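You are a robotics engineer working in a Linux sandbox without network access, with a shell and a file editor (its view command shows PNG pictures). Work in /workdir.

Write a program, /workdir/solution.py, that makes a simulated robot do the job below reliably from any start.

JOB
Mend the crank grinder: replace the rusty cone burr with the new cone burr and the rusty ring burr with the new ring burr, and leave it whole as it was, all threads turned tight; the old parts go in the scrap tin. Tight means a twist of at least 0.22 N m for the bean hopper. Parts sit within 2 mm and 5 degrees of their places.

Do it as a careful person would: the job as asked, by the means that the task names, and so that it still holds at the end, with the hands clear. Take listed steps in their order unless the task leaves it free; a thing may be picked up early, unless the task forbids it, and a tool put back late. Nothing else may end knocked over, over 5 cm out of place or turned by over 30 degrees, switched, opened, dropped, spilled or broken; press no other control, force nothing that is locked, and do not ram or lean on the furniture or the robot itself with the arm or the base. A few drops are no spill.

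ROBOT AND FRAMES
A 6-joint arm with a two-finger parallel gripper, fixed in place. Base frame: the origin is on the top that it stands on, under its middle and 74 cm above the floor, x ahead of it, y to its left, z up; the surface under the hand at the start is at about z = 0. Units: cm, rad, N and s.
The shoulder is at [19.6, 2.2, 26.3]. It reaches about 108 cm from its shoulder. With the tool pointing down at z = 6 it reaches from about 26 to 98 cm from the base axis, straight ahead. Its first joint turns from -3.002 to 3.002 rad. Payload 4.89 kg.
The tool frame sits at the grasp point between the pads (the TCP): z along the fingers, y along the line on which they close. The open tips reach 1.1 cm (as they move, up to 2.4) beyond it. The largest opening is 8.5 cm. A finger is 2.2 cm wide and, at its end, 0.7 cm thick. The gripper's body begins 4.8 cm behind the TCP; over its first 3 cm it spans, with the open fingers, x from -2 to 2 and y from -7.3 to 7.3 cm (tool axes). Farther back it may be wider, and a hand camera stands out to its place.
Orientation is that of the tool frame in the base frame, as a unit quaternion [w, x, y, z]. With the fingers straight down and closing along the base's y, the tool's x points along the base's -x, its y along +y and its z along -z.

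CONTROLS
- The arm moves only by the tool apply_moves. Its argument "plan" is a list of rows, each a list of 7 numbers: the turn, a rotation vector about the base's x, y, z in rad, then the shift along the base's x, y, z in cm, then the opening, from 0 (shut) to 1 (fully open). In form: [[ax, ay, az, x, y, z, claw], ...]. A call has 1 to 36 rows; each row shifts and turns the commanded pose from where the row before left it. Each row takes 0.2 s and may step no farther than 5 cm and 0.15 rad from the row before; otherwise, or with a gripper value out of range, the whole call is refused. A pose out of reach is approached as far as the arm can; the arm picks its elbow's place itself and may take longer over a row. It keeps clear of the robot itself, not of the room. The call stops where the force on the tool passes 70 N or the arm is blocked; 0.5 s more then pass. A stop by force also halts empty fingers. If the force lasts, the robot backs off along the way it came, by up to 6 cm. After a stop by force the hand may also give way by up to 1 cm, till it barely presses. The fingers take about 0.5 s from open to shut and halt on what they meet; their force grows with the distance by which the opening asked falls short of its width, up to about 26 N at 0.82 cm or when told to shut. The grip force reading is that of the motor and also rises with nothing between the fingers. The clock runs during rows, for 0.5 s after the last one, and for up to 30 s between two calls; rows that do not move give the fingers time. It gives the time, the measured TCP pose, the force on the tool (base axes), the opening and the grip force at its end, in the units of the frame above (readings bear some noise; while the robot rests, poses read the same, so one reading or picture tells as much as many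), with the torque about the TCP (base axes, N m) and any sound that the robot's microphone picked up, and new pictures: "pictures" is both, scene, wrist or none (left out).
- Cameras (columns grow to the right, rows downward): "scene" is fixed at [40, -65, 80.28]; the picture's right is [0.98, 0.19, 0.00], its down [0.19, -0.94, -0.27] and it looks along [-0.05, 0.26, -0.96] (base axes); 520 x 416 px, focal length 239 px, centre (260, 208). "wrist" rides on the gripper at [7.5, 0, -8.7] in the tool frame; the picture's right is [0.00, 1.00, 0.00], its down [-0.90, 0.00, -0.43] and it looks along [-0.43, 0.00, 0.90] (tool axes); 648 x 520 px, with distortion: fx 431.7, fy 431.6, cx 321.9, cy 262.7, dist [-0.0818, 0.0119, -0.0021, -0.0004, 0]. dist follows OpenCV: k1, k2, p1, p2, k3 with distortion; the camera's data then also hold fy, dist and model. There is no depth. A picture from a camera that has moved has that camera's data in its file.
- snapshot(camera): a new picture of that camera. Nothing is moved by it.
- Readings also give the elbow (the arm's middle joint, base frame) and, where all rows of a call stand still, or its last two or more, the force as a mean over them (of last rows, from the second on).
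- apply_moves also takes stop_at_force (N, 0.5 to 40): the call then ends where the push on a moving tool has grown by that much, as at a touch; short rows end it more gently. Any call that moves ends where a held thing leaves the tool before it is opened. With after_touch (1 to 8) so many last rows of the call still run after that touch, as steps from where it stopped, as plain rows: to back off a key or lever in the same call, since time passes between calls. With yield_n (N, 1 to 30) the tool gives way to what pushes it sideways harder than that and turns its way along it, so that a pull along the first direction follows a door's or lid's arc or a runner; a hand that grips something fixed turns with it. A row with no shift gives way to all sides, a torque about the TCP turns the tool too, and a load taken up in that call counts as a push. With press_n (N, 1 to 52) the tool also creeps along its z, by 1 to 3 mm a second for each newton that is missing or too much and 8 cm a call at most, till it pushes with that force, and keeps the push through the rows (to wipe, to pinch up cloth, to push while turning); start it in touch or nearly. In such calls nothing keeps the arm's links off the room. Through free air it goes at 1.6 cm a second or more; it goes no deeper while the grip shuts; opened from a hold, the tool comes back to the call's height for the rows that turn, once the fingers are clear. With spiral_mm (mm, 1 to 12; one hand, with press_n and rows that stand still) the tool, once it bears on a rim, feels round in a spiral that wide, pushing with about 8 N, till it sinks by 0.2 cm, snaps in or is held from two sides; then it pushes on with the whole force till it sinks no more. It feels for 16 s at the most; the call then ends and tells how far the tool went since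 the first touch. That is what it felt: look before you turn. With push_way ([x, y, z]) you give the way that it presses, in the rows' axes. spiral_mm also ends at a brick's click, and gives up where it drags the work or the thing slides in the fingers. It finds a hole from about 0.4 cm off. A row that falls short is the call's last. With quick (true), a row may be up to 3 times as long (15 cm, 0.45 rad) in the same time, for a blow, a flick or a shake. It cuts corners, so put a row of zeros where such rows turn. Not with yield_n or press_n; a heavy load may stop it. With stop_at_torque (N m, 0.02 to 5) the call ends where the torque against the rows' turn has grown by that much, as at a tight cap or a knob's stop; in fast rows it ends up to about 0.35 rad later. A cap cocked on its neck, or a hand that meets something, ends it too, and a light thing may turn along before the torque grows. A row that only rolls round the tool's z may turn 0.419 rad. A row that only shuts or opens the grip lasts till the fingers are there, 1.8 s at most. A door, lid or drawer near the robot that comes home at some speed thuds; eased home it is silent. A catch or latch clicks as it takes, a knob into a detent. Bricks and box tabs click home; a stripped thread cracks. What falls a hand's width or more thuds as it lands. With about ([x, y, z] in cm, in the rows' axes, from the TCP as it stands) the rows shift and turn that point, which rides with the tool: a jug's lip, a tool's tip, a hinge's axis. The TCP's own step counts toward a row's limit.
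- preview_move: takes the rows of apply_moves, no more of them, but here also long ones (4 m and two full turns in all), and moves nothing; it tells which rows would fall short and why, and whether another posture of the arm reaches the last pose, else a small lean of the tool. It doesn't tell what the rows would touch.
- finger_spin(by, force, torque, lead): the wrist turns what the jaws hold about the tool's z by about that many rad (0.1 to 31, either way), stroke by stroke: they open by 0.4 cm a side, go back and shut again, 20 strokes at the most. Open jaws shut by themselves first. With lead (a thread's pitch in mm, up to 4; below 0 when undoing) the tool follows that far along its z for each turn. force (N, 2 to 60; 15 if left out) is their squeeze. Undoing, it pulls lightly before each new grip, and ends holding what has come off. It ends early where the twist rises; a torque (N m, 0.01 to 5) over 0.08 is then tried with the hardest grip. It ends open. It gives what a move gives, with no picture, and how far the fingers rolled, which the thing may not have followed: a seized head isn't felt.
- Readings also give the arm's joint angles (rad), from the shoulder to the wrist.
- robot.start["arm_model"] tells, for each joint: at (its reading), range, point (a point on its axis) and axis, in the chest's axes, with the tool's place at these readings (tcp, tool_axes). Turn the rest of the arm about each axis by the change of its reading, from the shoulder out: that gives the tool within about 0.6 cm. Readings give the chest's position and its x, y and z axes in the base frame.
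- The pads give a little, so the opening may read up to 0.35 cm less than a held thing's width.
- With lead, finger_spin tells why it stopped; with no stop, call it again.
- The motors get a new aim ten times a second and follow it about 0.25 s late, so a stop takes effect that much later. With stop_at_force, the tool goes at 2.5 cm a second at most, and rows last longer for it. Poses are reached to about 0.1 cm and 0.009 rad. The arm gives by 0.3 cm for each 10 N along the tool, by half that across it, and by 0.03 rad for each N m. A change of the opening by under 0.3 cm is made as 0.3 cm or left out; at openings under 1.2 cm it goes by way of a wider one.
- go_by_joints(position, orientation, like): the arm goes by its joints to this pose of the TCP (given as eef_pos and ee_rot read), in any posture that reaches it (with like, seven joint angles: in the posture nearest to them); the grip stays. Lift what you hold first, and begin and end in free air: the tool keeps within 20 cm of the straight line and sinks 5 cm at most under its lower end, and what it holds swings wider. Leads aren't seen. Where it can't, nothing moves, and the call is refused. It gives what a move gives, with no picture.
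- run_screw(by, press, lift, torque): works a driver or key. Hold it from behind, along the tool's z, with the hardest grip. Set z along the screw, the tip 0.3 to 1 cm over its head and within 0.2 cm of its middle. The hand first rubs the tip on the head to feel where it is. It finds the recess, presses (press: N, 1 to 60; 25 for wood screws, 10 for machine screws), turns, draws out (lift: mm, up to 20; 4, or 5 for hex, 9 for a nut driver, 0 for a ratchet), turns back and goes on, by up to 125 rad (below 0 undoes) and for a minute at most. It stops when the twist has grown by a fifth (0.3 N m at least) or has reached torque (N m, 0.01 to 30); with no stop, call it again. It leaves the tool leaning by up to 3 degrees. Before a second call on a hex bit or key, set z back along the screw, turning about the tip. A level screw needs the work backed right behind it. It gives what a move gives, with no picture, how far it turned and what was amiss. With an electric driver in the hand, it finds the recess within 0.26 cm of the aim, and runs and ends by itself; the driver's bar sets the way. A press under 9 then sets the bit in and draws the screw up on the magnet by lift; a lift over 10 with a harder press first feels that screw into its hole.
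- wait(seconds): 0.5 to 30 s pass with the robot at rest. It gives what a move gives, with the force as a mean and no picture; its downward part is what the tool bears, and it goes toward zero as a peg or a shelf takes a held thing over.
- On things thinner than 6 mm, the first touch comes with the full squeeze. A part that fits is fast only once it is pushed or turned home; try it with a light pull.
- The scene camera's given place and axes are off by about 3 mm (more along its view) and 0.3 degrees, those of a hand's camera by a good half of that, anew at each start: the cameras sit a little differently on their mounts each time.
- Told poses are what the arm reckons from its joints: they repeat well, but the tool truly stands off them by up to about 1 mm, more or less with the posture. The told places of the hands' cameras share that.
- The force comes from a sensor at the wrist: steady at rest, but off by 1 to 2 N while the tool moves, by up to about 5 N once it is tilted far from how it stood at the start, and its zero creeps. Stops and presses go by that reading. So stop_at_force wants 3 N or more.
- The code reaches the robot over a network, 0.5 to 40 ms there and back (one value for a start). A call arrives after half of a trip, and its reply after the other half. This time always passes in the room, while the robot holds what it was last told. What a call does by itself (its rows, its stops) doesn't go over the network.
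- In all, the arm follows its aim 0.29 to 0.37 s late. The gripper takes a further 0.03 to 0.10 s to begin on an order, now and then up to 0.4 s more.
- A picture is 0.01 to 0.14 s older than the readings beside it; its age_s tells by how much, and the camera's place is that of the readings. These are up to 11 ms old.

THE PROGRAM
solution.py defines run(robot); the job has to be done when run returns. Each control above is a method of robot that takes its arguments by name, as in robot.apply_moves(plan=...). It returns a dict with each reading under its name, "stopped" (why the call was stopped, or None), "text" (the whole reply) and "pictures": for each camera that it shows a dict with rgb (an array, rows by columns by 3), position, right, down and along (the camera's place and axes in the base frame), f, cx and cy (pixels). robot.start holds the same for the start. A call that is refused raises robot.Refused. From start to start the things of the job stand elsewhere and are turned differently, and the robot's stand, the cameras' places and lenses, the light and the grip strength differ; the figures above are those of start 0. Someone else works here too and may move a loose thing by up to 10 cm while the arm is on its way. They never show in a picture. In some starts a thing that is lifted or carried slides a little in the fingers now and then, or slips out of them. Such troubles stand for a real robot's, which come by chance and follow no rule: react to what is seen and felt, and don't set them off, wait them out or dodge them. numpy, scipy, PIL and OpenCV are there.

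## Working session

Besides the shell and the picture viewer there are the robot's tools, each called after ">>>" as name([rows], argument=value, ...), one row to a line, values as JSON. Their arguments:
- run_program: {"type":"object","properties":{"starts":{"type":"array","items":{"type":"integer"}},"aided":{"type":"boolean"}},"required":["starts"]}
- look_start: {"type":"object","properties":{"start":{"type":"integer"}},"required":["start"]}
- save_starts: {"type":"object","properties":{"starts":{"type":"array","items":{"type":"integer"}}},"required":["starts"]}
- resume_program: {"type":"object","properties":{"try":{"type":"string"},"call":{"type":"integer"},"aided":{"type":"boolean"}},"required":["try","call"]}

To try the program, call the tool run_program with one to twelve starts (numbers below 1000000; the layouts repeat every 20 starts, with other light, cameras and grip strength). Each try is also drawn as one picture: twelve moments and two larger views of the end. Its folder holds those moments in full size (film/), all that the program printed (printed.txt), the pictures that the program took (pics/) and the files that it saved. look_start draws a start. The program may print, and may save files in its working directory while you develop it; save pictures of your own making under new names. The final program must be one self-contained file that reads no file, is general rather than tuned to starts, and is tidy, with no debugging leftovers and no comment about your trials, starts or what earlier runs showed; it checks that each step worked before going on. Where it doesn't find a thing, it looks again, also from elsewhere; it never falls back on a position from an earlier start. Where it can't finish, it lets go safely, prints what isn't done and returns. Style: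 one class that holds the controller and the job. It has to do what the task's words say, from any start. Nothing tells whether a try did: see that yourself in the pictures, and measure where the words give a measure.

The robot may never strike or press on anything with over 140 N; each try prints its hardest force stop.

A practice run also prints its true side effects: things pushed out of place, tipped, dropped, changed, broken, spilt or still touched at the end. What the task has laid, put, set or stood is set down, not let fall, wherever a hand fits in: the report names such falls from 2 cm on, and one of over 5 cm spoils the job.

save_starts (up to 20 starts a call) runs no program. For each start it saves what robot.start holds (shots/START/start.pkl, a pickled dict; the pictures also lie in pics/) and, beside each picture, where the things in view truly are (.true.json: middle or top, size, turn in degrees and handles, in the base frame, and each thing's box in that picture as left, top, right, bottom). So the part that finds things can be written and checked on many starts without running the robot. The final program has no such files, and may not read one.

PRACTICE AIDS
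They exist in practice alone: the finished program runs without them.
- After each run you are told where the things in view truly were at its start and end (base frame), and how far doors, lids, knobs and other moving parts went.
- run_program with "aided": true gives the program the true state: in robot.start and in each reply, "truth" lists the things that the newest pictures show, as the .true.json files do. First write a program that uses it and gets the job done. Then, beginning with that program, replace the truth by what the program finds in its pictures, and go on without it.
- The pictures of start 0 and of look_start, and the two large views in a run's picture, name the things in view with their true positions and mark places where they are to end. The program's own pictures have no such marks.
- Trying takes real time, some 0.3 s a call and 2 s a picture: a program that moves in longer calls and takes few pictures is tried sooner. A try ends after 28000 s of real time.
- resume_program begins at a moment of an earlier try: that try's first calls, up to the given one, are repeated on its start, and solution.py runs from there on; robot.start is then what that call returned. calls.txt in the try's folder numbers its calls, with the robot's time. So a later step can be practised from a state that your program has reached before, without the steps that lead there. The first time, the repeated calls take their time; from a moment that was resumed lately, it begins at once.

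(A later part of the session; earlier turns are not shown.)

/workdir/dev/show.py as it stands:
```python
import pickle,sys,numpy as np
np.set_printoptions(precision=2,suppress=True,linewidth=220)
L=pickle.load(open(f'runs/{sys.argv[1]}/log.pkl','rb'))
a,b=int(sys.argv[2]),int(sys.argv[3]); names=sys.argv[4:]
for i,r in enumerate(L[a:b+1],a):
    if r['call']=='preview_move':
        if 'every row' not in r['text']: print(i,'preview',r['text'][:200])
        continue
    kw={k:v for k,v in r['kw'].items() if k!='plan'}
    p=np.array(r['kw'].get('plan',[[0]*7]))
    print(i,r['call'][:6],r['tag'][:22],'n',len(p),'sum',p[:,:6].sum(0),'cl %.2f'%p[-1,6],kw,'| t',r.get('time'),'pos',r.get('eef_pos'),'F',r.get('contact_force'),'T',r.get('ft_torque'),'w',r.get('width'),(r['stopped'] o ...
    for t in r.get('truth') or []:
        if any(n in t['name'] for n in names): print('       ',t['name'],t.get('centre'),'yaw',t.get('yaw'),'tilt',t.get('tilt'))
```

```bash
cd /workdir; for s in 1 2 12; do echo == $s; grep -v "no clear way" runs/015_start$s/printed.txt | cut -c1-210 | sed -n '6,60p' | grep -v "inspect:rusty\|pick_up:rusty\|measure_grip:rusty" | head -42; done
```

```text
== 1
  [27 p11 t66 c0.6] inspect:bean hopper True 0.86 G[-0.09  0.   17.75] z 13.75 err [-0.04  0.02 -0.05] tilt 0.0/0 yaw 180.0 z0 13.8 | grinder err [-0.12  0.02 -0.05] tilt 0.0/0 yaw 180.0 z0 1.1 off [-0.09  0.  
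  [37 p12 t166 c0.1] spin: it has come off its thread and is still held [-17.453, -3.142]
  [38 p12 t167 c0.4] pick_up:bean hopper w 5.91 grip [-0.   -0.    5.64] skew 0.1 lean 1 roll -2.7
  [42 p13 t172 c0.0] measure_grip:bean hopper 0.64 grip [0.   0.02 5.82] skew 1.5 err [-0.03  0.2  -0.16] tilt 1.4/1 yaw -82.0 z0 7.7
  [45 p13 t178 c0.0] lower:bean hopper above -0.01 z 1.09
  [55 p15 t189 c0.5] inspect:bean hopper True 0.87 G[-15.96  12.49   5.07] z 1.07 err [-0.03  0.07 -0.03] tilt 0.0/0 yaw -82.0 z0 1.1
  [79 p19 t220 c0.0] lower:rusty ring burr above -0.02 z 1.40
Trying again with the rusty cone burr: the rusty cone burr has shifted in the fingers.
  [117 p26 t266 c0.0] lower:rusty cone burr above -0.10 z 1.46
  [135 p30 t289 c0.6] inspect:new cone burr True 0.70 G[-12.65  -7.06   2.82] z 1.12 err [-0.1   0.01  0.02] tilt 0.0/0 yaw 154.0 z0 1.1
  [144 p31 t300 c0.3] pick_up:new cone burr w 1.56 grip [ 0.02 -0.    4.31] skew 0.1 lean 0 roll 1.9
  [148 p32 t304 c0.1] measure_grip:new cone burr 0.55 grip [0.04 0.06 4.3 ] skew 0.3 err [0.   0.03 0.  ] tilt 0.3/0 yaw 138.0 z0 19.5
  [151 p32 t310 c0.0] lower:new cone burr above -0.33 z 15.07
  [156 p32 t320 c0.0] turn:new cone burr 0.42 True roll 1.039 above 0.06 T [-0.1, 0.0, 0.02] stopped in row 9: the torque grew by the amount as
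  [157 p32 t322 c0.0] turn:new cone burr -0.17 False roll 1.212 above 0.05 T [-0.04, 0.07, 0.01] 
  [167 p34 t334 c0.5] inspect:new cone burr True 0.68 G[-0.05 -0.04 15.32] z 13.62 err [-0.08  0.06  0.02] tilt 0.0/0 yaw 179.0 z0 13.6 | grinder err [-0.06  0.06 -0.05] tilt 0.0/0 yaw -180.0 z0 1.1 off [ 0.01 
  [174 p36 t344 c0.4] inspect:new ring burr True 0.79 G[-26.52   4.97   1.55] z 0.05 err [-0.09  0.03 -0.06] tilt 3.8/4 yaw -4.0 z0 0.0
Trying again with the new ring burr: it slipped out of the fingers.
  [196 p40 t379 c1.8] search:new ring burr 1 tilts reach 13: 0.79 at G[-26.73   4.9    1.42] err [-0.09 -0.01 -0.08] tilt 0.0/0 yaw -5.0 z0 0.0
  [203 p42 t390 c0.4] inspect:new ring burr True 0.80 G[-26.74   4.89   1.43] z -0.07 err [-0.08  0.01 -0.07] tilt 0.0/0 yaw -5.0 z0 0.0
  [212 p43 t401 c0.4] pick_up:new ring burr w 4.28 grip [0.01 0.   3.71] skew 0.1 lean 0 roll -0.5
  [216 p44 t406 c0.0] measure_grip:new ring burr 0.78 grip [-0.03 -0.02  3.77] skew 0.3 err [-0.03  0.05 -0.04] tilt 0.2/0 yaw -4.0 z0 19.5
  [219 p44 t413 c0.0] lower:new ring burr above -0.81 z 14.09
  [225 p44 t428 c0.0] turn:new ring burr -0.17 False roll 0.703 above 0.29 T [-0.03, 0.06, 0.01] 
  [235 p46 t440 c0.5] inspect:new ring burr True 0.82 G[-0.08 -0.08 15.64] z 14.13 err [-0.05 -0.   -0.07] tilt 0.0/0 yaw -83.0 z0 14.2 | grinder err [-0.05  0.08 -0.05] tilt 0.0/0 yaw -180.0 z0 1.1 off [-0.01 
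  [244 p47 t451 c0.3] pick_up:new ring burr w 4.28 grip [-0.03 -0.    3.74] skew 0.0 lean 0 roll -1.4
  [248 p48 t454 c0.0] measure_grip:new ring burr 0.70 grip [-0.11 -0.03  3.82] skew 0.6 err [ 0.02  0.02 -0.05] tilt 0.5/0 yaw -98.0 z0 19.6
  [251 p48 t460 c0.0] lower:new ring burr above -0.28 z 14.62
  [255 p48 t471 c0.0] turn:new ring burr -0.40 True roll 0.320 above 0.57 T [-0.02, -0.05, 0.02] stopped in row 11: the torque grew by the amount a
  [256 p48 t472 c0.0] turn:new ring burr 0.04 False roll 0.273 above 0.70 T [-0.02, -0.05, 0.0] 
Trying again with the new ring burr: it does not go home.
  [262 p49 t479 c0.1] measure_grip:new ring burr 0.77 grip [-0.2  -0.04  4.16] skew 1.3 err [ 0.04  0.06 -0.04] tilt 0.6/0 yaw -125.0 z0 19.2
  [265 p49 t485 c0.0] lower:new ring burr above -0.77 z 14.13
  [268 p49 t494 c0.0] turn:new ring burr -0.40 True roll 0.346 above 0.13 T [-0.02, 0.08, 0.02] stopped in row 7: the torque grew by the amount as
  [269 p49 t495 c0.0] turn:new ring burr 0.04 False roll 0.303 above 0.19 T [0.0, 0.06, 0.01] 
  [272 p49 t499 c0.0] turn:new ring burr -0.17 True roll 0.348 above -0.14 T [0.01, -0.01, 0.02] stopped in row 5: the torque grew by the amount as
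  [273 p49 t500 c0.0] turn:new ring burr 0.05 False roll 0.303 above -0.08 T [0.0, -0.04, 0.02] 
  [283 p51 t514 c0.5] inspect:new ring burr True 0.77 G[-0.02 -0.03 15.03] z 13.53 err [-0.01  0.05 -0.07] tilt 0.0/0 yaw -180.0 z0 13.6 | grinder err [-0.04  0.06 -0.05] tilt 0.0/0 yaw -180.0 z0 1.1 off [0.07 
  [290 p53 t523 c0.5] inspect:bean hopper True 0.86 G[-15.98  12.5    5.09] z 1.09 err [-0.01  0.07 -0.01] tilt 0.0/0 yaw -82.0 z0 1.1
  [299 p54 t535 c0.4] pick_up:bean hopper w 5.89 grip [-0.    0.    5.66] skew 0.0 lean 0 roll 0.6
  [303 p55 t540 c0.0] measure_grip:bean hopper 0.68 grip [0.01 0.02 5.67] skew 0.1 err [-0.06  0.01 -0.01] tilt 0.1/0 yaw -82.0 z0 19.5
  [306 p55 t545 c0.0] lower:bean hopper above -0.04 z 14.66
== 2
  [27 p11 t65 c0.6] inspect:bean hopper True 0.84 G[ 0.    0.01 17.76] z 13.77 err [-0.06 -0.01 -0.03] tilt 0.0/0 yaw -90.0 z0 13.8 | grinder err [-0.07 -0.01 -0.05] tilt 0.0/0 yaw -90.0 z0 1.1 off [0.   0.01]
  [38 p12 t239 c0.1] spin: the grip shut on nothing [-13.265, -10.751, -1.763]
Trying again with the bean hopper: it has not come off its thread.
Trying again with the bean hopper: stopped in row 3: the held thing left the tool; the commanded pose is now the measured one.
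  [47 p14 t251 c2.5] search:bean hopper 1 tilts reach 7: 0.41 at G[-3.77  1.21 17.96] err [ 0.44  1.67 -0.73] tilt 0.0/30 yaw 144.0 z0 13.3
  [47 p14 t251 c15.3] search:bean hopper 19 tilts reach 7: 0.61 at G[-2.19  0.44 18.76] err [-0.33  0.09  0.07] tilt 30.4/30 yaw 144.0 z0 13.3
  [47 p14 t251 c18.5] inspect:bean hopper True 0.61 G[-2.19  0.44 18.76] z 15.32 err [-0.33  0.09  0.07] tilt 30.4/30 yaw 144.0 z0 13.3 | grinder err [-0.17 -0.01 -0.05] tilt 0.0/0 yaw -89.0 z0 1.1 off [-0.37 -
  [56 p15 t281 c0.5] pick_up:bean hopper w 5.96 grip [ 0.02 -0.    5.72] skew 0.1 lean 31 roll 0.3
  [60 p16 t285 c0.0] measure_grip:bean hopper 0.66 grip [-0.14 -0.02  5.77] skew 1.2 err [-0.06 -0.01 -0.01] tilt 1.3/2 yaw 114.0 z0 7.7
  [63 p16 t291 c0.0] lower:bean hopper above 0.02 z 1.13
  [73 p18 t304 c0.5] inspect:bean hopper True 0.82 G[-19.96 -11.53   5.11] z 1.12 err [-0.09 -0.04  0.02] tilt 0.0/0 yaw 114.0 z0 1.1
  [97 p22 t334 c0.0] lower:rusty ring burr above 0.10 z 1.40
  [130 p28 t373 c0.0] lower:rusty cone burr above 0.01 z 1.44
  [148 p32 t396 c0.6] inspect:new cone burr True 0.73 G[-12.68  -5.08   2.77] z 1.09 err [-0.05 -0.02 -0.01] tilt 0.0/0 yaw 45.0 z0 1.1
  [157 p33 t406 c0.3] pick_up:new cone burr w 1.53 grip [-0.03 -0.    4.3 ] skew 0.1 lean 0 roll -0.4
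  [161 p34 t410 c0.0] measure_grip:new cone burr 0.59 grip [-0.04 -0.03  4.34] skew 0.5 err [-0.07 -0.05  0.02] tilt 0.8/0 yaw 60.0 z0 19.4
  [164 p34 t416 c0.0] lower:new cone burr above -0.33 z 15.07
Trying again with the new cone burr: it does not go home.
  [171 p35 t426 c0.0] measure_grip:new cone burr 0.59 grip [ 0.05 -0.03  4.29] skew 2.1 err [-0.04 -0.02  0.  ] tilt 1.5/1 yaw 90.0 z0 19.6
  [174 p35 t433 c0.0] lower:new cone burr above -1.82 z 13.58
  [176 p35 t436 c0.0] turn:new cone burr -0.42 True roll -0.994 above 0.12 T [-0.07, -0.04, 0.02] stopped in row 10: the torque grew by the amount a
  [177 p35 t438 c0.0] turn:new cone burr 0.17 False roll -1.167 above 0.13 T [0.03, 0.01, 0.0] 
  [187 p37 t450 c0.6] inspect:new cone burr True 0.70 G[ 0.03  0.11 15.41] z 13.72 err [-0.07 -0.03  0.12] tilt 0.0/0 yaw 91.0 z0 13.6 | grinder err [-0.1  -0.   -0.05] tilt 0.0/0 yaw -89.0 z0 1.1 off [0.01 0.0
  [194 p39 t460 c0.6] inspect:new ring burr True 0.65 G[-16.13  11.21   2.57] z 1.08 err [-0.05  0.01 -0.02] tilt 0.0/0 yaw 111.0 z0 1.1
  [203 p40 t470 c0.4] pick_up:new ring burr w 4.28 grip [ 0.   -0.    3.73] skew 0.1 lean 0 roll -0.8
  [207 p41 t475 c0.0] measure_grip:new ring burr 0.66 grip [-0.02 -0.07  3.78] skew 0.2 err [-0.02 -0.01 -0.08] tilt 0.2/0 yaw 97.0 z0 19.5
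  [210 p41 t480 c0.0] lower:new ring burr above -0.80 z 14.10
  [211 p41 t482 c0.0] turn:new ring burr -0.40 True roll -0.721 above 0.20 T [-0.03, 0.01, 0.03] stopped in row 6: the torque grew by the amount as
  [212 p41 t483 c0.0] turn:new ring burr 0.04 False roll -0.765 above 0.30 T [-0.03, -0.05, 0.0] 
  [215 p41 t488 c0.0] turn:new ring burr -0.17 True roll -0.696 above 0.04 T [-0.04, -0.08, 0.26] stopped in row 6: the torque grew by the amount as
  [216 p41 t489 c0.0] turn:new ring burr 0.05 False roll -0.738 above 0.04 T [-0.06, -0.08, 0.02] 
  [226 p43 t500 c0.5] inspect:new ring burr True 0.78 G[-0.03  0.08 15.08] z 13.59 err [ 0.   -0.07 -0.01] tilt 0.0/0 yaw 91.0 z0 13.6 | grinder err [-0.08  0.01 -0.05] tilt 0.0/0 yaw -89.0 z0 1.1 off [-0.03 -0
  [233 p45 t509 c0.5] inspect:bean hopper True 0.82 G[-19.95 -11.52   5.04] z 1.05 err [-0.08 -0.05 -0.05] tilt 0.0/0 yaw 114.0 z0 1.1
  [242 p46 t520 c0.4] pick_up:bean hopper w 5.88 grip [-0.04  0.    5.63] skew 0.1 lean 0 roll -0.6
  [246 p47 t525 c0.0] measure_grip:bean hopper 0.56 grip [-0.02 -0.05  5.57] skew 0.2 err [-0.09 -0.09  0.02] tilt 0.2/0 yaw 128.0 z0 19.5
  [249 p47 t530 c0.0] lower:bean hopper above 0.33 z 15.03
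Trying again with the bean hopper: it does not go onto the neck.
  [253 p48 t533 c0.0] measure_grip:bean hopper 0.59 grip [-0.02 -0.08  5.56] skew 0.3 err [-0.06 -0.04  0.03] tilt 0.3/0 yaw 128.0 z0 19.5
  [256 p48 t538 c0.0] lower:bean hopper above 0.33 z 15.03
Trying again with the bean hopper: it does not go onto the neck.
  [261 p49 t542 c0.0] measure_grip:bean hopper 0.63 grip [ 0.03 -0.06  5.58] skew 0.7 err [-0.06 -0.03 -0.01] tilt 0.4/0 yaw 158.0 z0 19.4
  [264 p49 t547 c0.0] lower:bean hopper above 0.31 z 15.01
== 12
  [27 p11 t64 c0.6] inspect:bean hopper True 0.86 G[-0.03 -0.03 17.77] z 13.77 err [ 0.03 -0.07 -0.03] tilt 0.0/0 yaw -90.0 z0 13.8 | grinder err [ 0.06 -0.1  -0.05] tilt 0.0/0 yaw -90.0 z0 1.1 off [-0.03 -0.03
  [37 p12 t157 c0.1] spin: it has come off its thread and is still held [-17.628, -3.142]
  [38 p12 t158 c0.4] pick_up:bean hopper w 5.93 grip [-0.03  0.    5.57] skew 0.0 lean 0 roll -2.7
  [43 p13 t163 c0.0] measure_grip:bean hopper 0.65 grip [ 0.04 -0.03  5.7 ] skew 2.0 err [ 0.1   0.05 -0.08] tilt 2.1/1 yaw 1.0 z0 7.8
  [46 p13 t168 c0.0] lower:bean hopper above -0.03 z 1.08
  [56 p15 t179 c0.5] inspect:bean hopper True 0.72 G[-17.88  -7.52   5.09] z 1.09 err [ 0.03 -0.12 -0.01] tilt 0.0/0 yaw 0.0 z0 1.1
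  [80 p19 t207 c0.0] lower:rusty ring burr above 0.03 z 1.40
Trying again with the rusty cone burr: the rusty cone burr has shifted in the fingers.
  [118 p26 t250 c0.0] lower:rusty cone burr above -0.14 z 1.40
  [137 p30 t274 c0.7] inspect:new cone burr True 0.71 G[-10.09   1.87   2.83] z 1.14 err [ 0.03 -0.1   0.04] tilt 0.0/0 yaw -128.0 z0 1.1
  [146 p31 t285 c0.7] pick_up:new cone burr w 1.56 grip [0.03 0.   4.27] skew 0.1 lean 0 roll 2.7
  [150 p32 t288 c0.0] measure_grip:new cone burr 0.57 grip [-0.01  0.03  4.29] skew 0.2 err [ 0.01 -0.08  0.04] tilt 0.2/0 yaw -99.0 z0 19.4
  [153 p32 t294 c0.0] lower:new cone burr above -0.63 z 14.77
  [154 p32 t297 c0.0] turn:new cone burr 0.40 True roll 1.718 above -0.03 T [0.01, 0.04, -0.01] stopped in row 11: the torque grew by the amount a
  [155 p32 t298 c0.0] turn:new cone burr -0.04 False roll 1.756 above -0.03 T [-0.08, 0.04, 0.0] 
  [158 p32 t301 c0.0] turn:new cone burr 0.42 True roll 1.696 above 0.04 T [-0.05, 0.06, -0.01] stopped in row 5: the torque grew by the amount as
  [159 p32 t303 c0.0] turn:new cone burr -0.17 False roll 1.873 above 0.06 T [-0.05, 0.03, 0.0] 
  [169 p34 t314 c0.6] inspect:new cone burr True 0.79 G[-0.07 -0.05 15.34] z 13.64 err [ 0.01 -0.13  0.04] tilt 0.0/0 yaw -92.0 z0 13.6 | grinder err [-0.   -0.05 -0.05] tilt 0.0/0 yaw -90.0 z0 1.1 off [-0.01  
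  [176 p36 t323 c0.4] inspect:new ring burr True 0.76 G[-19.71  12.99   2.52] z 1.02 err [ 0.04 -0.08 -0.08] tilt 0.0/0 yaw -36.0 z0 1.1
  [185 p37 t333 c0.4] pick_up:new ring burr w 4.29 grip [ 0.01 -0.    3.73] skew 0.1 lean 0 roll -2.0
Trying again with the new ring burr: it slipped out of the fingers.
  [200 p40 t352 c2.2] search:new ring burr 1 tilts reach 13: 0.74 at G[-19.86  12.72   2.52] err [ 0.07 -0.04 -0.08] tilt 0.0/0 yaw -38.0 z0 1.1
  [207 p42 t363 c0.4] inspect:new ring burr True 0.77 G[-19.86  12.71   2.54] z 1.04 err [ 0.07 -0.03 -0.06] tilt 0.0/0 yaw -38.0 z0 1.1
  [216 p43 t373 c0.3] pick_up:new ring burr w 4.29 grip [ 0.02 -0.    3.79] skew 0.2 lean 0 roll -1.8
  [220 p44 t378 c0.0] measure_grip:new ring burr 0.73 grip [-0.   -0.05  3.78] skew 0.1 err [ 0.08 -0.08 -0.04] tilt 0.5/0 yaw -53.0 z0 19.5
  [223 p44 t384 c0.0] lower:new ring burr above -0.77 z 14.13
  [225 p44 t389 c0.0] turn:new ring burr -0.40 True roll -1.124 above 0.19 T [0.01, -0.07, 0.0] stopped in row 9: the torque grew by the amount as
  [226 p44 t390 c0.0] turn:new ring burr 0.04 False roll -1.161 above 0.22 T [0.0, -0.02, 0.01] 
  [229 p44 t394 c0.0] turn:new ring burr -0.17 True roll -1.117 above -0.16 T [-0.03, -0.02, 0.01] stopped in row 5: the torque grew by the amount as
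  [230 p44 t395 c0.0] turn:new ring burr 0.05 False roll -1.163 above -0.16 T [-0.07, 0.03, 0.01] 
  [240 p46 t406 c0.6] inspect:new ring burr True 0.81 G[-0.12 -0.07 15.06] z 13.56 err [-0.01 -0.08 -0.04] tilt 0.0/0 yaw -90.0 z0 13.6 | grinder err [-0.02 -0.04 -0.05] tilt 0.0/0 yaw -90.0 z0 1.1 off [-0.05  
  [247 p48 t415 c0.6] inspect:bean hopper True 0.78 G[-17.89  -7.51   5.12] z 1.12 err [ 0.04 -0.11  0.02] tilt 0.0/0 yaw 0.0 z0 1.1
  [256 p49 t425 c0.4] pick_up:bean hopper w 5.93 grip [0.03 0.   5.71] skew 0.2 lean 0 roll -1.0
  [260 p50 t430 c0.0] measure_grip:bean hopper 0.62 grip [ 0.06 -0.01  5.73] skew 0.1 err [ 0.05 -0.03 -0.03] tilt 0.2/0 yaw 15.0 z0 19.5
  [263 p50 t434 c0.0] lower:bean hopper above -0.05 z 14.65
  [264 p50 t506 c0.1] spin: the twist at the wrist rose to the torque asked for [18.675]
  [273 p52 t516 c0.5] inspect:bean hopper True 0.85 G[-0.1  -0.1  17.76] z 13.76 err [ 0.06 -0.1  -0.04] tilt 0.0/0 yaw 16.0 z0 13.8 | grinder err [ 0.08 -0.14 -0.05] tilt 0.0/0 yaw -91.0 z0 1.1 off [-0.03 -0.0
The grinder is mended.
real 611 cpu 44
```

View /workdir/runs/015_start2/film.png

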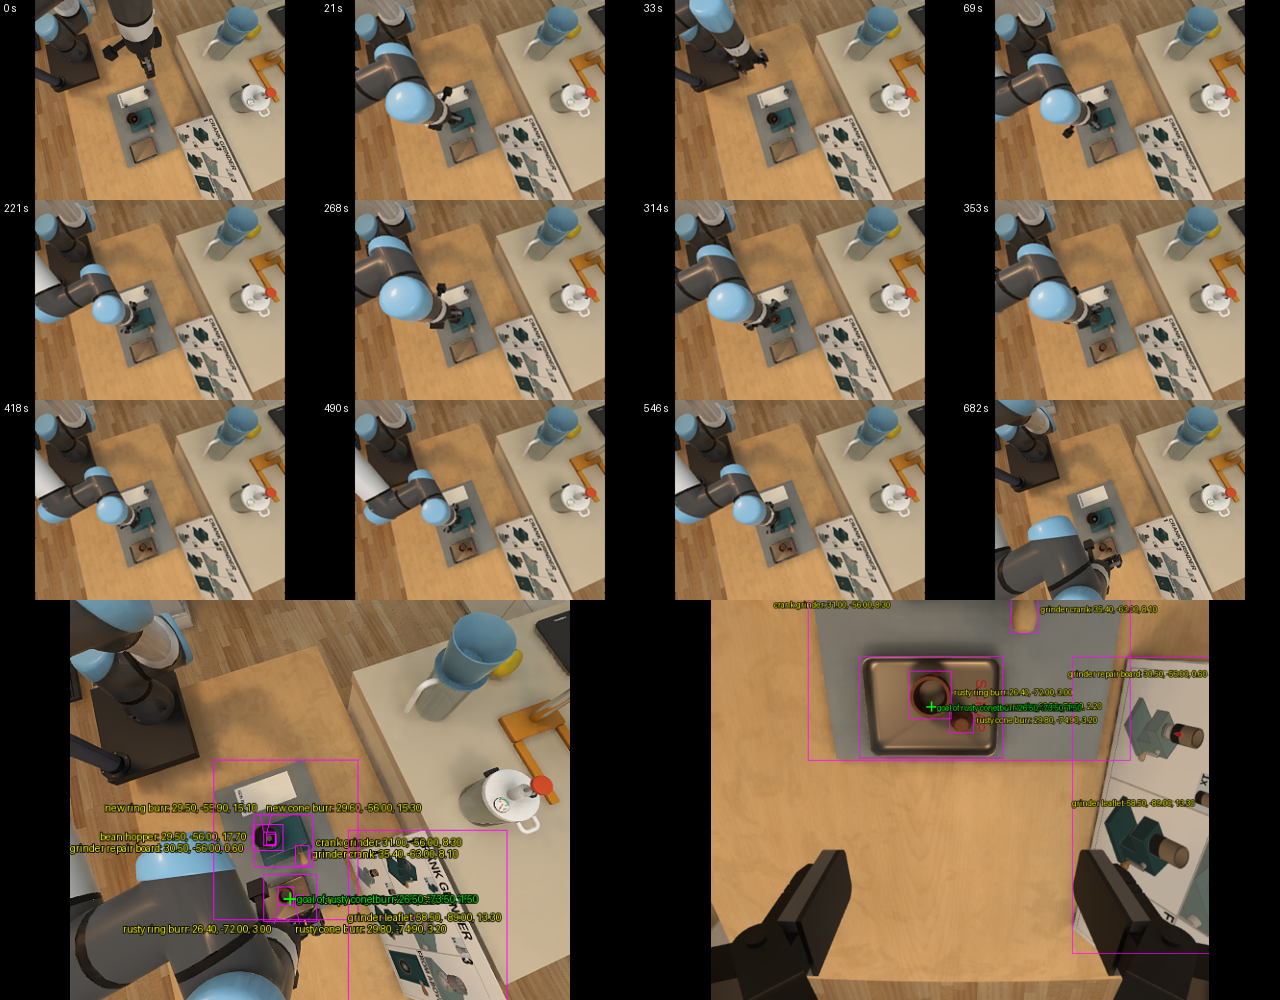

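```bash
cd /workdir && python3 dev/show.py 015_start1 216 227 'new ring' | cut -c1-260; python3 dev/show.py 015_start1 248 273 'new ring' | cut -c1-260
```

```text
216 apply_  n 1 sum [0. 0. 0. 0. 0. 0.] cl 0.00 {'pictures': 'wrist'} | t 406.5 pos [58.75, -24.53, 23.23] F [0.7, -0.2, -2.0] T [0.03, 0.08, 0.0] w 4.28  []
        new ring burr [58.8, -24.6, 21.0] yaw -4.0 tilt 0
217 apply_ lower:new ring burr n 1 sum [-0.    0.   -0.    0.22  0.12 -0.3 ] cl 0.00 {} | t 407.6 pos [58.95, -24.4, 22.85] F [0.2, -0.1, -2.1] T [0.02, 0.03, 0.01] w 4.28  []
        new ring burr [59.0, -24.5, 20.6] yaw -5.0 tilt 0
218 apply_ lower:new ring burr n 8 sum [-0.    0.    0.    0.01 -0.01 -3.51] cl 0.00 {'stop_at_force': 6} | t 410.2 pos [58.94, -24.37, 19.37] F [-0.3, 0.0, -1.7] T [0.01, -0.04, 0.02] w 4.28  []
        new ring burr [59.0, -24.5, 17.2] yaw -5.0 tilt 1
219 apply_ lower:new ring burr n 12 sum [-0.   -0.    0.    0.01 -0.02 -2.4 ] cl 0.00 {'stop_at_force': 5} | t 412.9 pos [58.97, -24.39, 17.86] F [0.6, 0.6, 0.0] T [-0.06, 0.13, 0.02] w 4.28 stopped in row 11: the force on the tool changed by as much as was as
        new ring burr [59.0, -24.5, 15.7] yaw -5.0 tilt 0
220 apply_ turn:new ring burr n 11 sum [ 0.    0.   -0.4   0.01  0.    0.  ] cl 0.00 {'press_n': 5, 'stop_at_torque': 0.1} | t 415.8 pos [58.97, -24.44, 17.81] F [-0.7, 0.5, 2.8] T [-0.03, -0.03, 0.05] w 4.28  []
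        new ring burr [59.0, -24.5, 15.7] yaw -27.0 tilt 0
221 apply_ turn:new ring burr n 11 sum [ 0.    0.   -0.4   0.01 -0.    0.  ] cl 0.00 {'press_n': 5, 'stop_at_torque': 0.1} | t 418.7 pos [58.95, -24.42, 17.71] F [0.8, 0.0, 2.0] T [-0.06, 0.07, 0.03] w 4.28  []
        new ring burr [59.0, -24.5, 15.7] yaw -50.0 tilt 0
222 apply_ turn:new ring burr n 11 sum [-0.    0.   -0.4   0.   -0.01  0.  ] cl 0.00 {'press_n': 5, 'stop_at_torque': 0.1} | t 423.2 pos [58.96, -24.39, 17.6] F [0.1, 0.6, 2.4] T [-0.08, 0.09, 0.03] w 4.32  []
        new ring burr [59.0, -24.4, 15.7] yaw -73.0 tilt 0
223 apply_  n 4 sum [ 0.    0.    0.    0.    0.   -0.63] cl 0.00 {'stop_at_force': 8} | t 424.5 pos [58.95, -24.39, 17.59] F [0.4, 0.1, 0.3] T [-0.05, 0.05, 0.01] w 4.32 stopped in row 4: the force on the tool changed by as much as was aske []
        new ring burr [59.0, -24.4, 15.7] yaw -73.0 tilt 0
224 apply_  n 1 sum [0.   0.   0.   0.   0.   0.15] cl 0.00 {} | t 425.4 pos [58.95, -24.37, 17.72] F [0.0, 0.0, -1.6] T [0.01, 0.01, 0.01] w 4.32  []
        new ring burr [59.0, -24.4, 15.8] yaw -73.0 tilt 0
225 apply_ turn:new ring burr n 9 sum [-0.   -0.   -0.17 -0.   -0.    0.  ] cl 0.00 {'stop_at_torque': 0.07} | t 427.9 pos [58.94, -24.38, 17.66] F [0.4, 0.2, -1.7] T [-0.03, 0.06, 0.01] w 4.32  []
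        new ring burr [59.0, -24.4, 15.7] yaw -83.0 tilt 0
226 apply_  n 1 sum [0. 0. 0. 0. 0. 0.] cl 0.65 {} | t 429.0 pos [58.95, -24.39, 17.71] F [0.5, 0.0, -0.3] T [0.0, 0.09, 0.0] w 5.52  []
        new ring burr [59.0, -24.4, 15.7] yaw -83.0 tilt 0
227 apply_  n 2 sum [ 0.   -0.    0.    0.01 -0.03  3.95] cl 0.65 {} | t 430.1 pos [58.98, -24.42, 21.67] F [0.8, 0.3, -1.6] T [-0.04, 0.12, 0.0] w 5.52  []
        new ring burr [59.0, -24.4, 15.7] yaw -83.0 tilt 0
248 apply_  n 1 sum [0. 0. 0. 0. 0. 0.] cl 0.00 {'pictures': 'wrist'} | t 454.0 pos [58.92, -24.4, 23.27] F [0.2, -0.6, -2.0] T [0.09, 0.04, -0.01] w 4.28  []
        new ring burr [59.0, -24.4, 21.0] yaw -98.0 tilt 0
249 apply_ lower:new ring burr n 1 sum [-0.01  0.01  0.   -0.04 -0.01 -0.3 ] cl 0.00 {} | t 455.1 pos [58.88, -24.51, 22.91] F [0.9, -0.5, -1.8] T [0.08, 0.14, 0.02] w 4.28  []
        new ring burr [59.0, -24.5, 20.7] yaw -98.0 tilt 1
250 apply_ lower:new ring burr n 8 sum [ 0.    0.   -0.    0.    0.03 -3.52] cl 0.00 {'stop_at_force': 6} | t 457.4 pos [58.91, -24.48, 19.38] F [0.3, -0.5, -1.4] T [0.07, 0.05, 0.03] w 4.28  []
        new ring burr [59.0, -24.6, 17.2] yaw -98.0 tilt 1
251 apply_ lower:new ring burr n 12 sum [ 0.    0.   -0.   -0.01  0.02 -2.39] cl 0.00 {'stop_at_force': 5} | t 459.5 pos [58.87, -24.48, 18.44] F [-0.1, -0.4, 0.2] T [0.11, 0.02, 0.04] w 4.28 stopped in row 8: the force on the tool changed by as much as was as
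        new ring burr [59.0, -24.5, 15.8] yaw -97.0 tilt 3
252 apply_ turn:new ring burr n 11 sum [ 0.    0.   -0.4   0.01  0.04  0.  ] cl 0.00 {'press_n': 5, 'stop_at_torque': 0.1} | t 462.4 pos [58.87, -24.45, 18.4] F [-1.4, 0.7, 3.3] T [0.05, -0.06, 0.05] w 4.28  []
        new ring burr [59.0, -24.5, 15.7] yaw -119.0 tilt 3
253 apply_ turn:new ring burr n 11 sum [-0.   -0.   -0.4   0.01  0.03  0.  ] cl 0.00 {'press_n': 5, 'stop_at_torque': 0.1} | t 465.3 pos [58.84, -24.38, 18.34] F [-0.7, 1.3, 3.8] T [0.09, -0.06, 0.05] w 4.28  []
        new ring burr [59.0, -24.5, 15.7] yaw -142.0 tilt 1
254 apply_ turn:new ring burr n 11 sum [ 0.    0.   -0.4   0.03  0.02  0.  ] cl 0.00 {'press_n': 5, 'stop_at_torque': 0.1} | t 468.2 pos [58.84, -24.37, 18.3] F [-2.6, 3.8, 3.8] T [0.11, -0.01, 0.05] w 4.28  []
        new ring burr [59.0, -24.5, 15.7] yaw -165.0 tilt 1
255 apply_ turn:new ring burr n 11 sum [-0.    0.   -0.4   0.03  0.01  0.  ] cl 0.00 {'press_n': 5, 'stop_at_torque': 0.1} | t 470.9 pos [58.86, -24.38, 17.99] F [-0.3, 0.1, -1.4] T [-0.02, -0.05, 0.02] w 4.28 stopped in row 11: the torque grew by the amount a
        new ring burr [58.9, -24.5, 15.4] yaw 179.0 tilt 2
256 apply_ turn:new ring burr n 2 sum [ 0.   -0.    0.04 -0.    0.    0.  ] cl 0.00 {} | t 472.0 pos [58.85, -24.36, 18.12] F [-0.3, -0.3, -1.8] T [-0.02, -0.05, 0.0] w 4.28  []
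        new ring burr [59.0, -24.5, 15.5] yaw -178.0 tilt 2
257 apply_  n 6 sum [ 0.   0.   0.   0.   0.  -1.1] cl 0.00 {'stop_at_force': 8} | t 473.7 pos [58.88, -24.34, 17.72] F [0.0, 0.5, 0.4] T [-0.11, 0.0, 0.02] w 4.28 stopped in row 6: the force on the tool changed by as much as was aske []
        new ring burr [59.0, -24.5, 15.1] yaw -178.0 tilt 0
258 apply_  n 3 sum [-0.   -0.    0.    0.06 -0.06  5.  ] cl 0.00 {} | t 475.0 pos [58.91, -24.37, 22.68] F [0.6, 0.1, -1.8] T [-0.01, 0.08, 0.0] w 4.28  []
        new ring burr [59.0, -24.5, 20.1] yaw -178.0 tilt 0
260 apply_  n 1 sum [0.   0.   0.   0.   0.   0.61] cl 0.00 {} | t 476.1 pos [58.93, -24.38, 23.36] F [0.4, 0.0, -1.4] T [0.0, 0.06, -0.01] w 4.28  []
        new ring burr [59.0, -24.5, 20.7] yaw -178.0 tilt 0
261 apply_  n 7 sum [-0.   -0.01  0.94 -0.04  0.   -0.02] cl 0.00 {} | t 478.2 pos [58.91, -24.4, 23.28] F [-0.1, 0.0, -1.8] T [0.01, -0.01, 0.02] w 4.28  []
        new ring burr [59.0, -24.5, 20.7] yaw -125.0 tilt 0
262 apply_  n 1 sum [0. 0. 0. 0. 0. 0.] cl 0.00 {'pictures': 'wrist'} | t 479.2 pos [58.9, -24.4, 23.32] F [-0.1, -0.1, -1.8] T [0.01, -0.02, 0.02] w 4.28  []
        new ring burr [59.0, -24.5, 20.7] yaw -125.0 tilt 0
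263 apply_ lower:new ring burr n 1 sum [-0.    0.01  0.   -0.02 -0.02 -0.3 ] cl 0.00 {} | t 480.5 pos [58.81, -24.45, 23.01] F [0.4, 0.4, -2.1] T [-0.05, 0.06, 0.02] w 4.28  []
        new ring burr [58.9, -24.5, 20.4] yaw -125.0 tilt 0
264 apply_ lower:new ring burr n 7 sum [-0.    0.    0.    0.03  0.01 -3.25] cl 0.00 {'stop_at_force': 6} | t 482.6 pos [58.83, -24.39, 19.77] F [-0.2, 0.4, -1.2] T [-0.05, -0.04, 0.03] w 4.28  []
        new ring burr [59.0, -24.5, 17.2] yaw -124.0 tilt 0
265 apply_ lower:new ring burr n 13 sum [ 0.    0.   -0.    0.02 -0.01 -2.4 ] cl 0.00 {'stop_at_force': 5} | t 485.4 pos [58.84, -24.44, 18.29] F [-0.3, -0.1, 0.8] T [0.03, -0.04, 0.03] w 4.28 stopped in row 11: the force on the tool changed by as much as was 
        new ring burr [59.0, -24.5, 15.7] yaw -124.0 tilt 0
266 apply_ turn:new ring burr n 11 sum [-0.   -0.   -0.4   0.03  0.04  0.  ] cl 0.00 {'press_n': 5, 'stop_at_torque': 0.1} | t 488.3 pos [58.86, -24.42, 18.2] F [-0.5, 0.4, 3.4] T [-0.12, 0.07, 0.03] w 4.28  []
        new ring burr [59.0, -24.5, 15.7] yaw -147.0 tilt 0
267 apply_ turn:new ring burr n 11 sum [ 0.    0.   -0.4   0.05  0.03  0.  ] cl 0.00 {'press_n': 5, 'stop_at_torque': 0.1} | t 491.2 pos [58.88, -24.4, 18.15] F [-1.5, 0.8, 6.2] T [0.06, -0.12, 0.05] w 4.32  []
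        new ring burr [59.0, -24.5, 15.7] yaw -170.0 tilt 0
268 apply_ turn:new ring burr n 11 sum [ 0.   -0.   -0.4   0.05  0.    0.  ] cl 0.00 {'press_n': 5, 'stop_at_torque': 0.1} | t 493.7 pos [58.85, -24.35, 17.89] F [1.2, 0.7, -1.6] T [-0.02, 0.08, 0.02] w 4.32 stopped in row 7: the torque grew by the amount aske
        new ring burr [58.9, -24.5, 15.4] yaw 178.0 tilt 0
269 apply_ turn:new ring burr n 2 sum [-0.   -0.    0.04 -0.   -0.    0.  ] cl 0.00 {} | t 494.8 pos [58.84, -24.35, 17.95] F [0.4, 0.0, -2.4] T [0.0, 0.06, 0.01] w 4.32  []
        new ring burr [58.9, -24.5, 15.5] yaw -179.0 tilt 0
270 apply_  n 3 sum [ 0.    0.    0.    0.    0.   -0.59] cl 0.00 {'stop_at_force': 8} | t 496.8 pos [58.85, -24.34, 17.55] F [0.4, 0.9, 0.8] T [-0.18, -0.01, 0.03] w 4.32 stopped in row 3: the force on the tool changed by as much as was aske []
        new ring burr [58.9, -24.5, 15.1] yaw -180.0 tilt 0
271 apply_  n 1 sum [0.   0.   0.   0.   0.   0.15] cl 0.00 {} | t 497.7 pos [58.85, -24.34, 17.7] F [0.6, 0.5, -1.0] T [-0.05, 0.07, 0.02] w 4.32  []
        new ring burr [58.9, -24.5, 15.2] yaw -180.0 tilt 0
272 apply_ turn:new ring burr n 9 sum [-0.   -0.   -0.17  0.02 -0.    0.  ] cl 0.00 {'stop_at_torque': 0.07} | t 499.0 pos [58.85, -24.34, 17.62] F [0.0, -0.1, -1.3] T [0.01, -0.01, 0.02] w 4.32 stopped in row 5: the torque grew by the amount asked; the comman
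        new ring burr [58.9, -24.5, 15.2] yaw 178.0 tilt 0
273 apply_ turn:new ring burr n 2 sum [-0.    0.    0.05 -0.01 -0.    0.  ] cl 0.00 {} | t 500.2 pos [58.85, -24.36, 17.68] F [-0.3, 0.1, -1.3] T [0.0, -0.04, 0.02] w 4.32  []
        new ring burr [58.9, -24.5, 15.2] yaw -179.0 tilt 0
```

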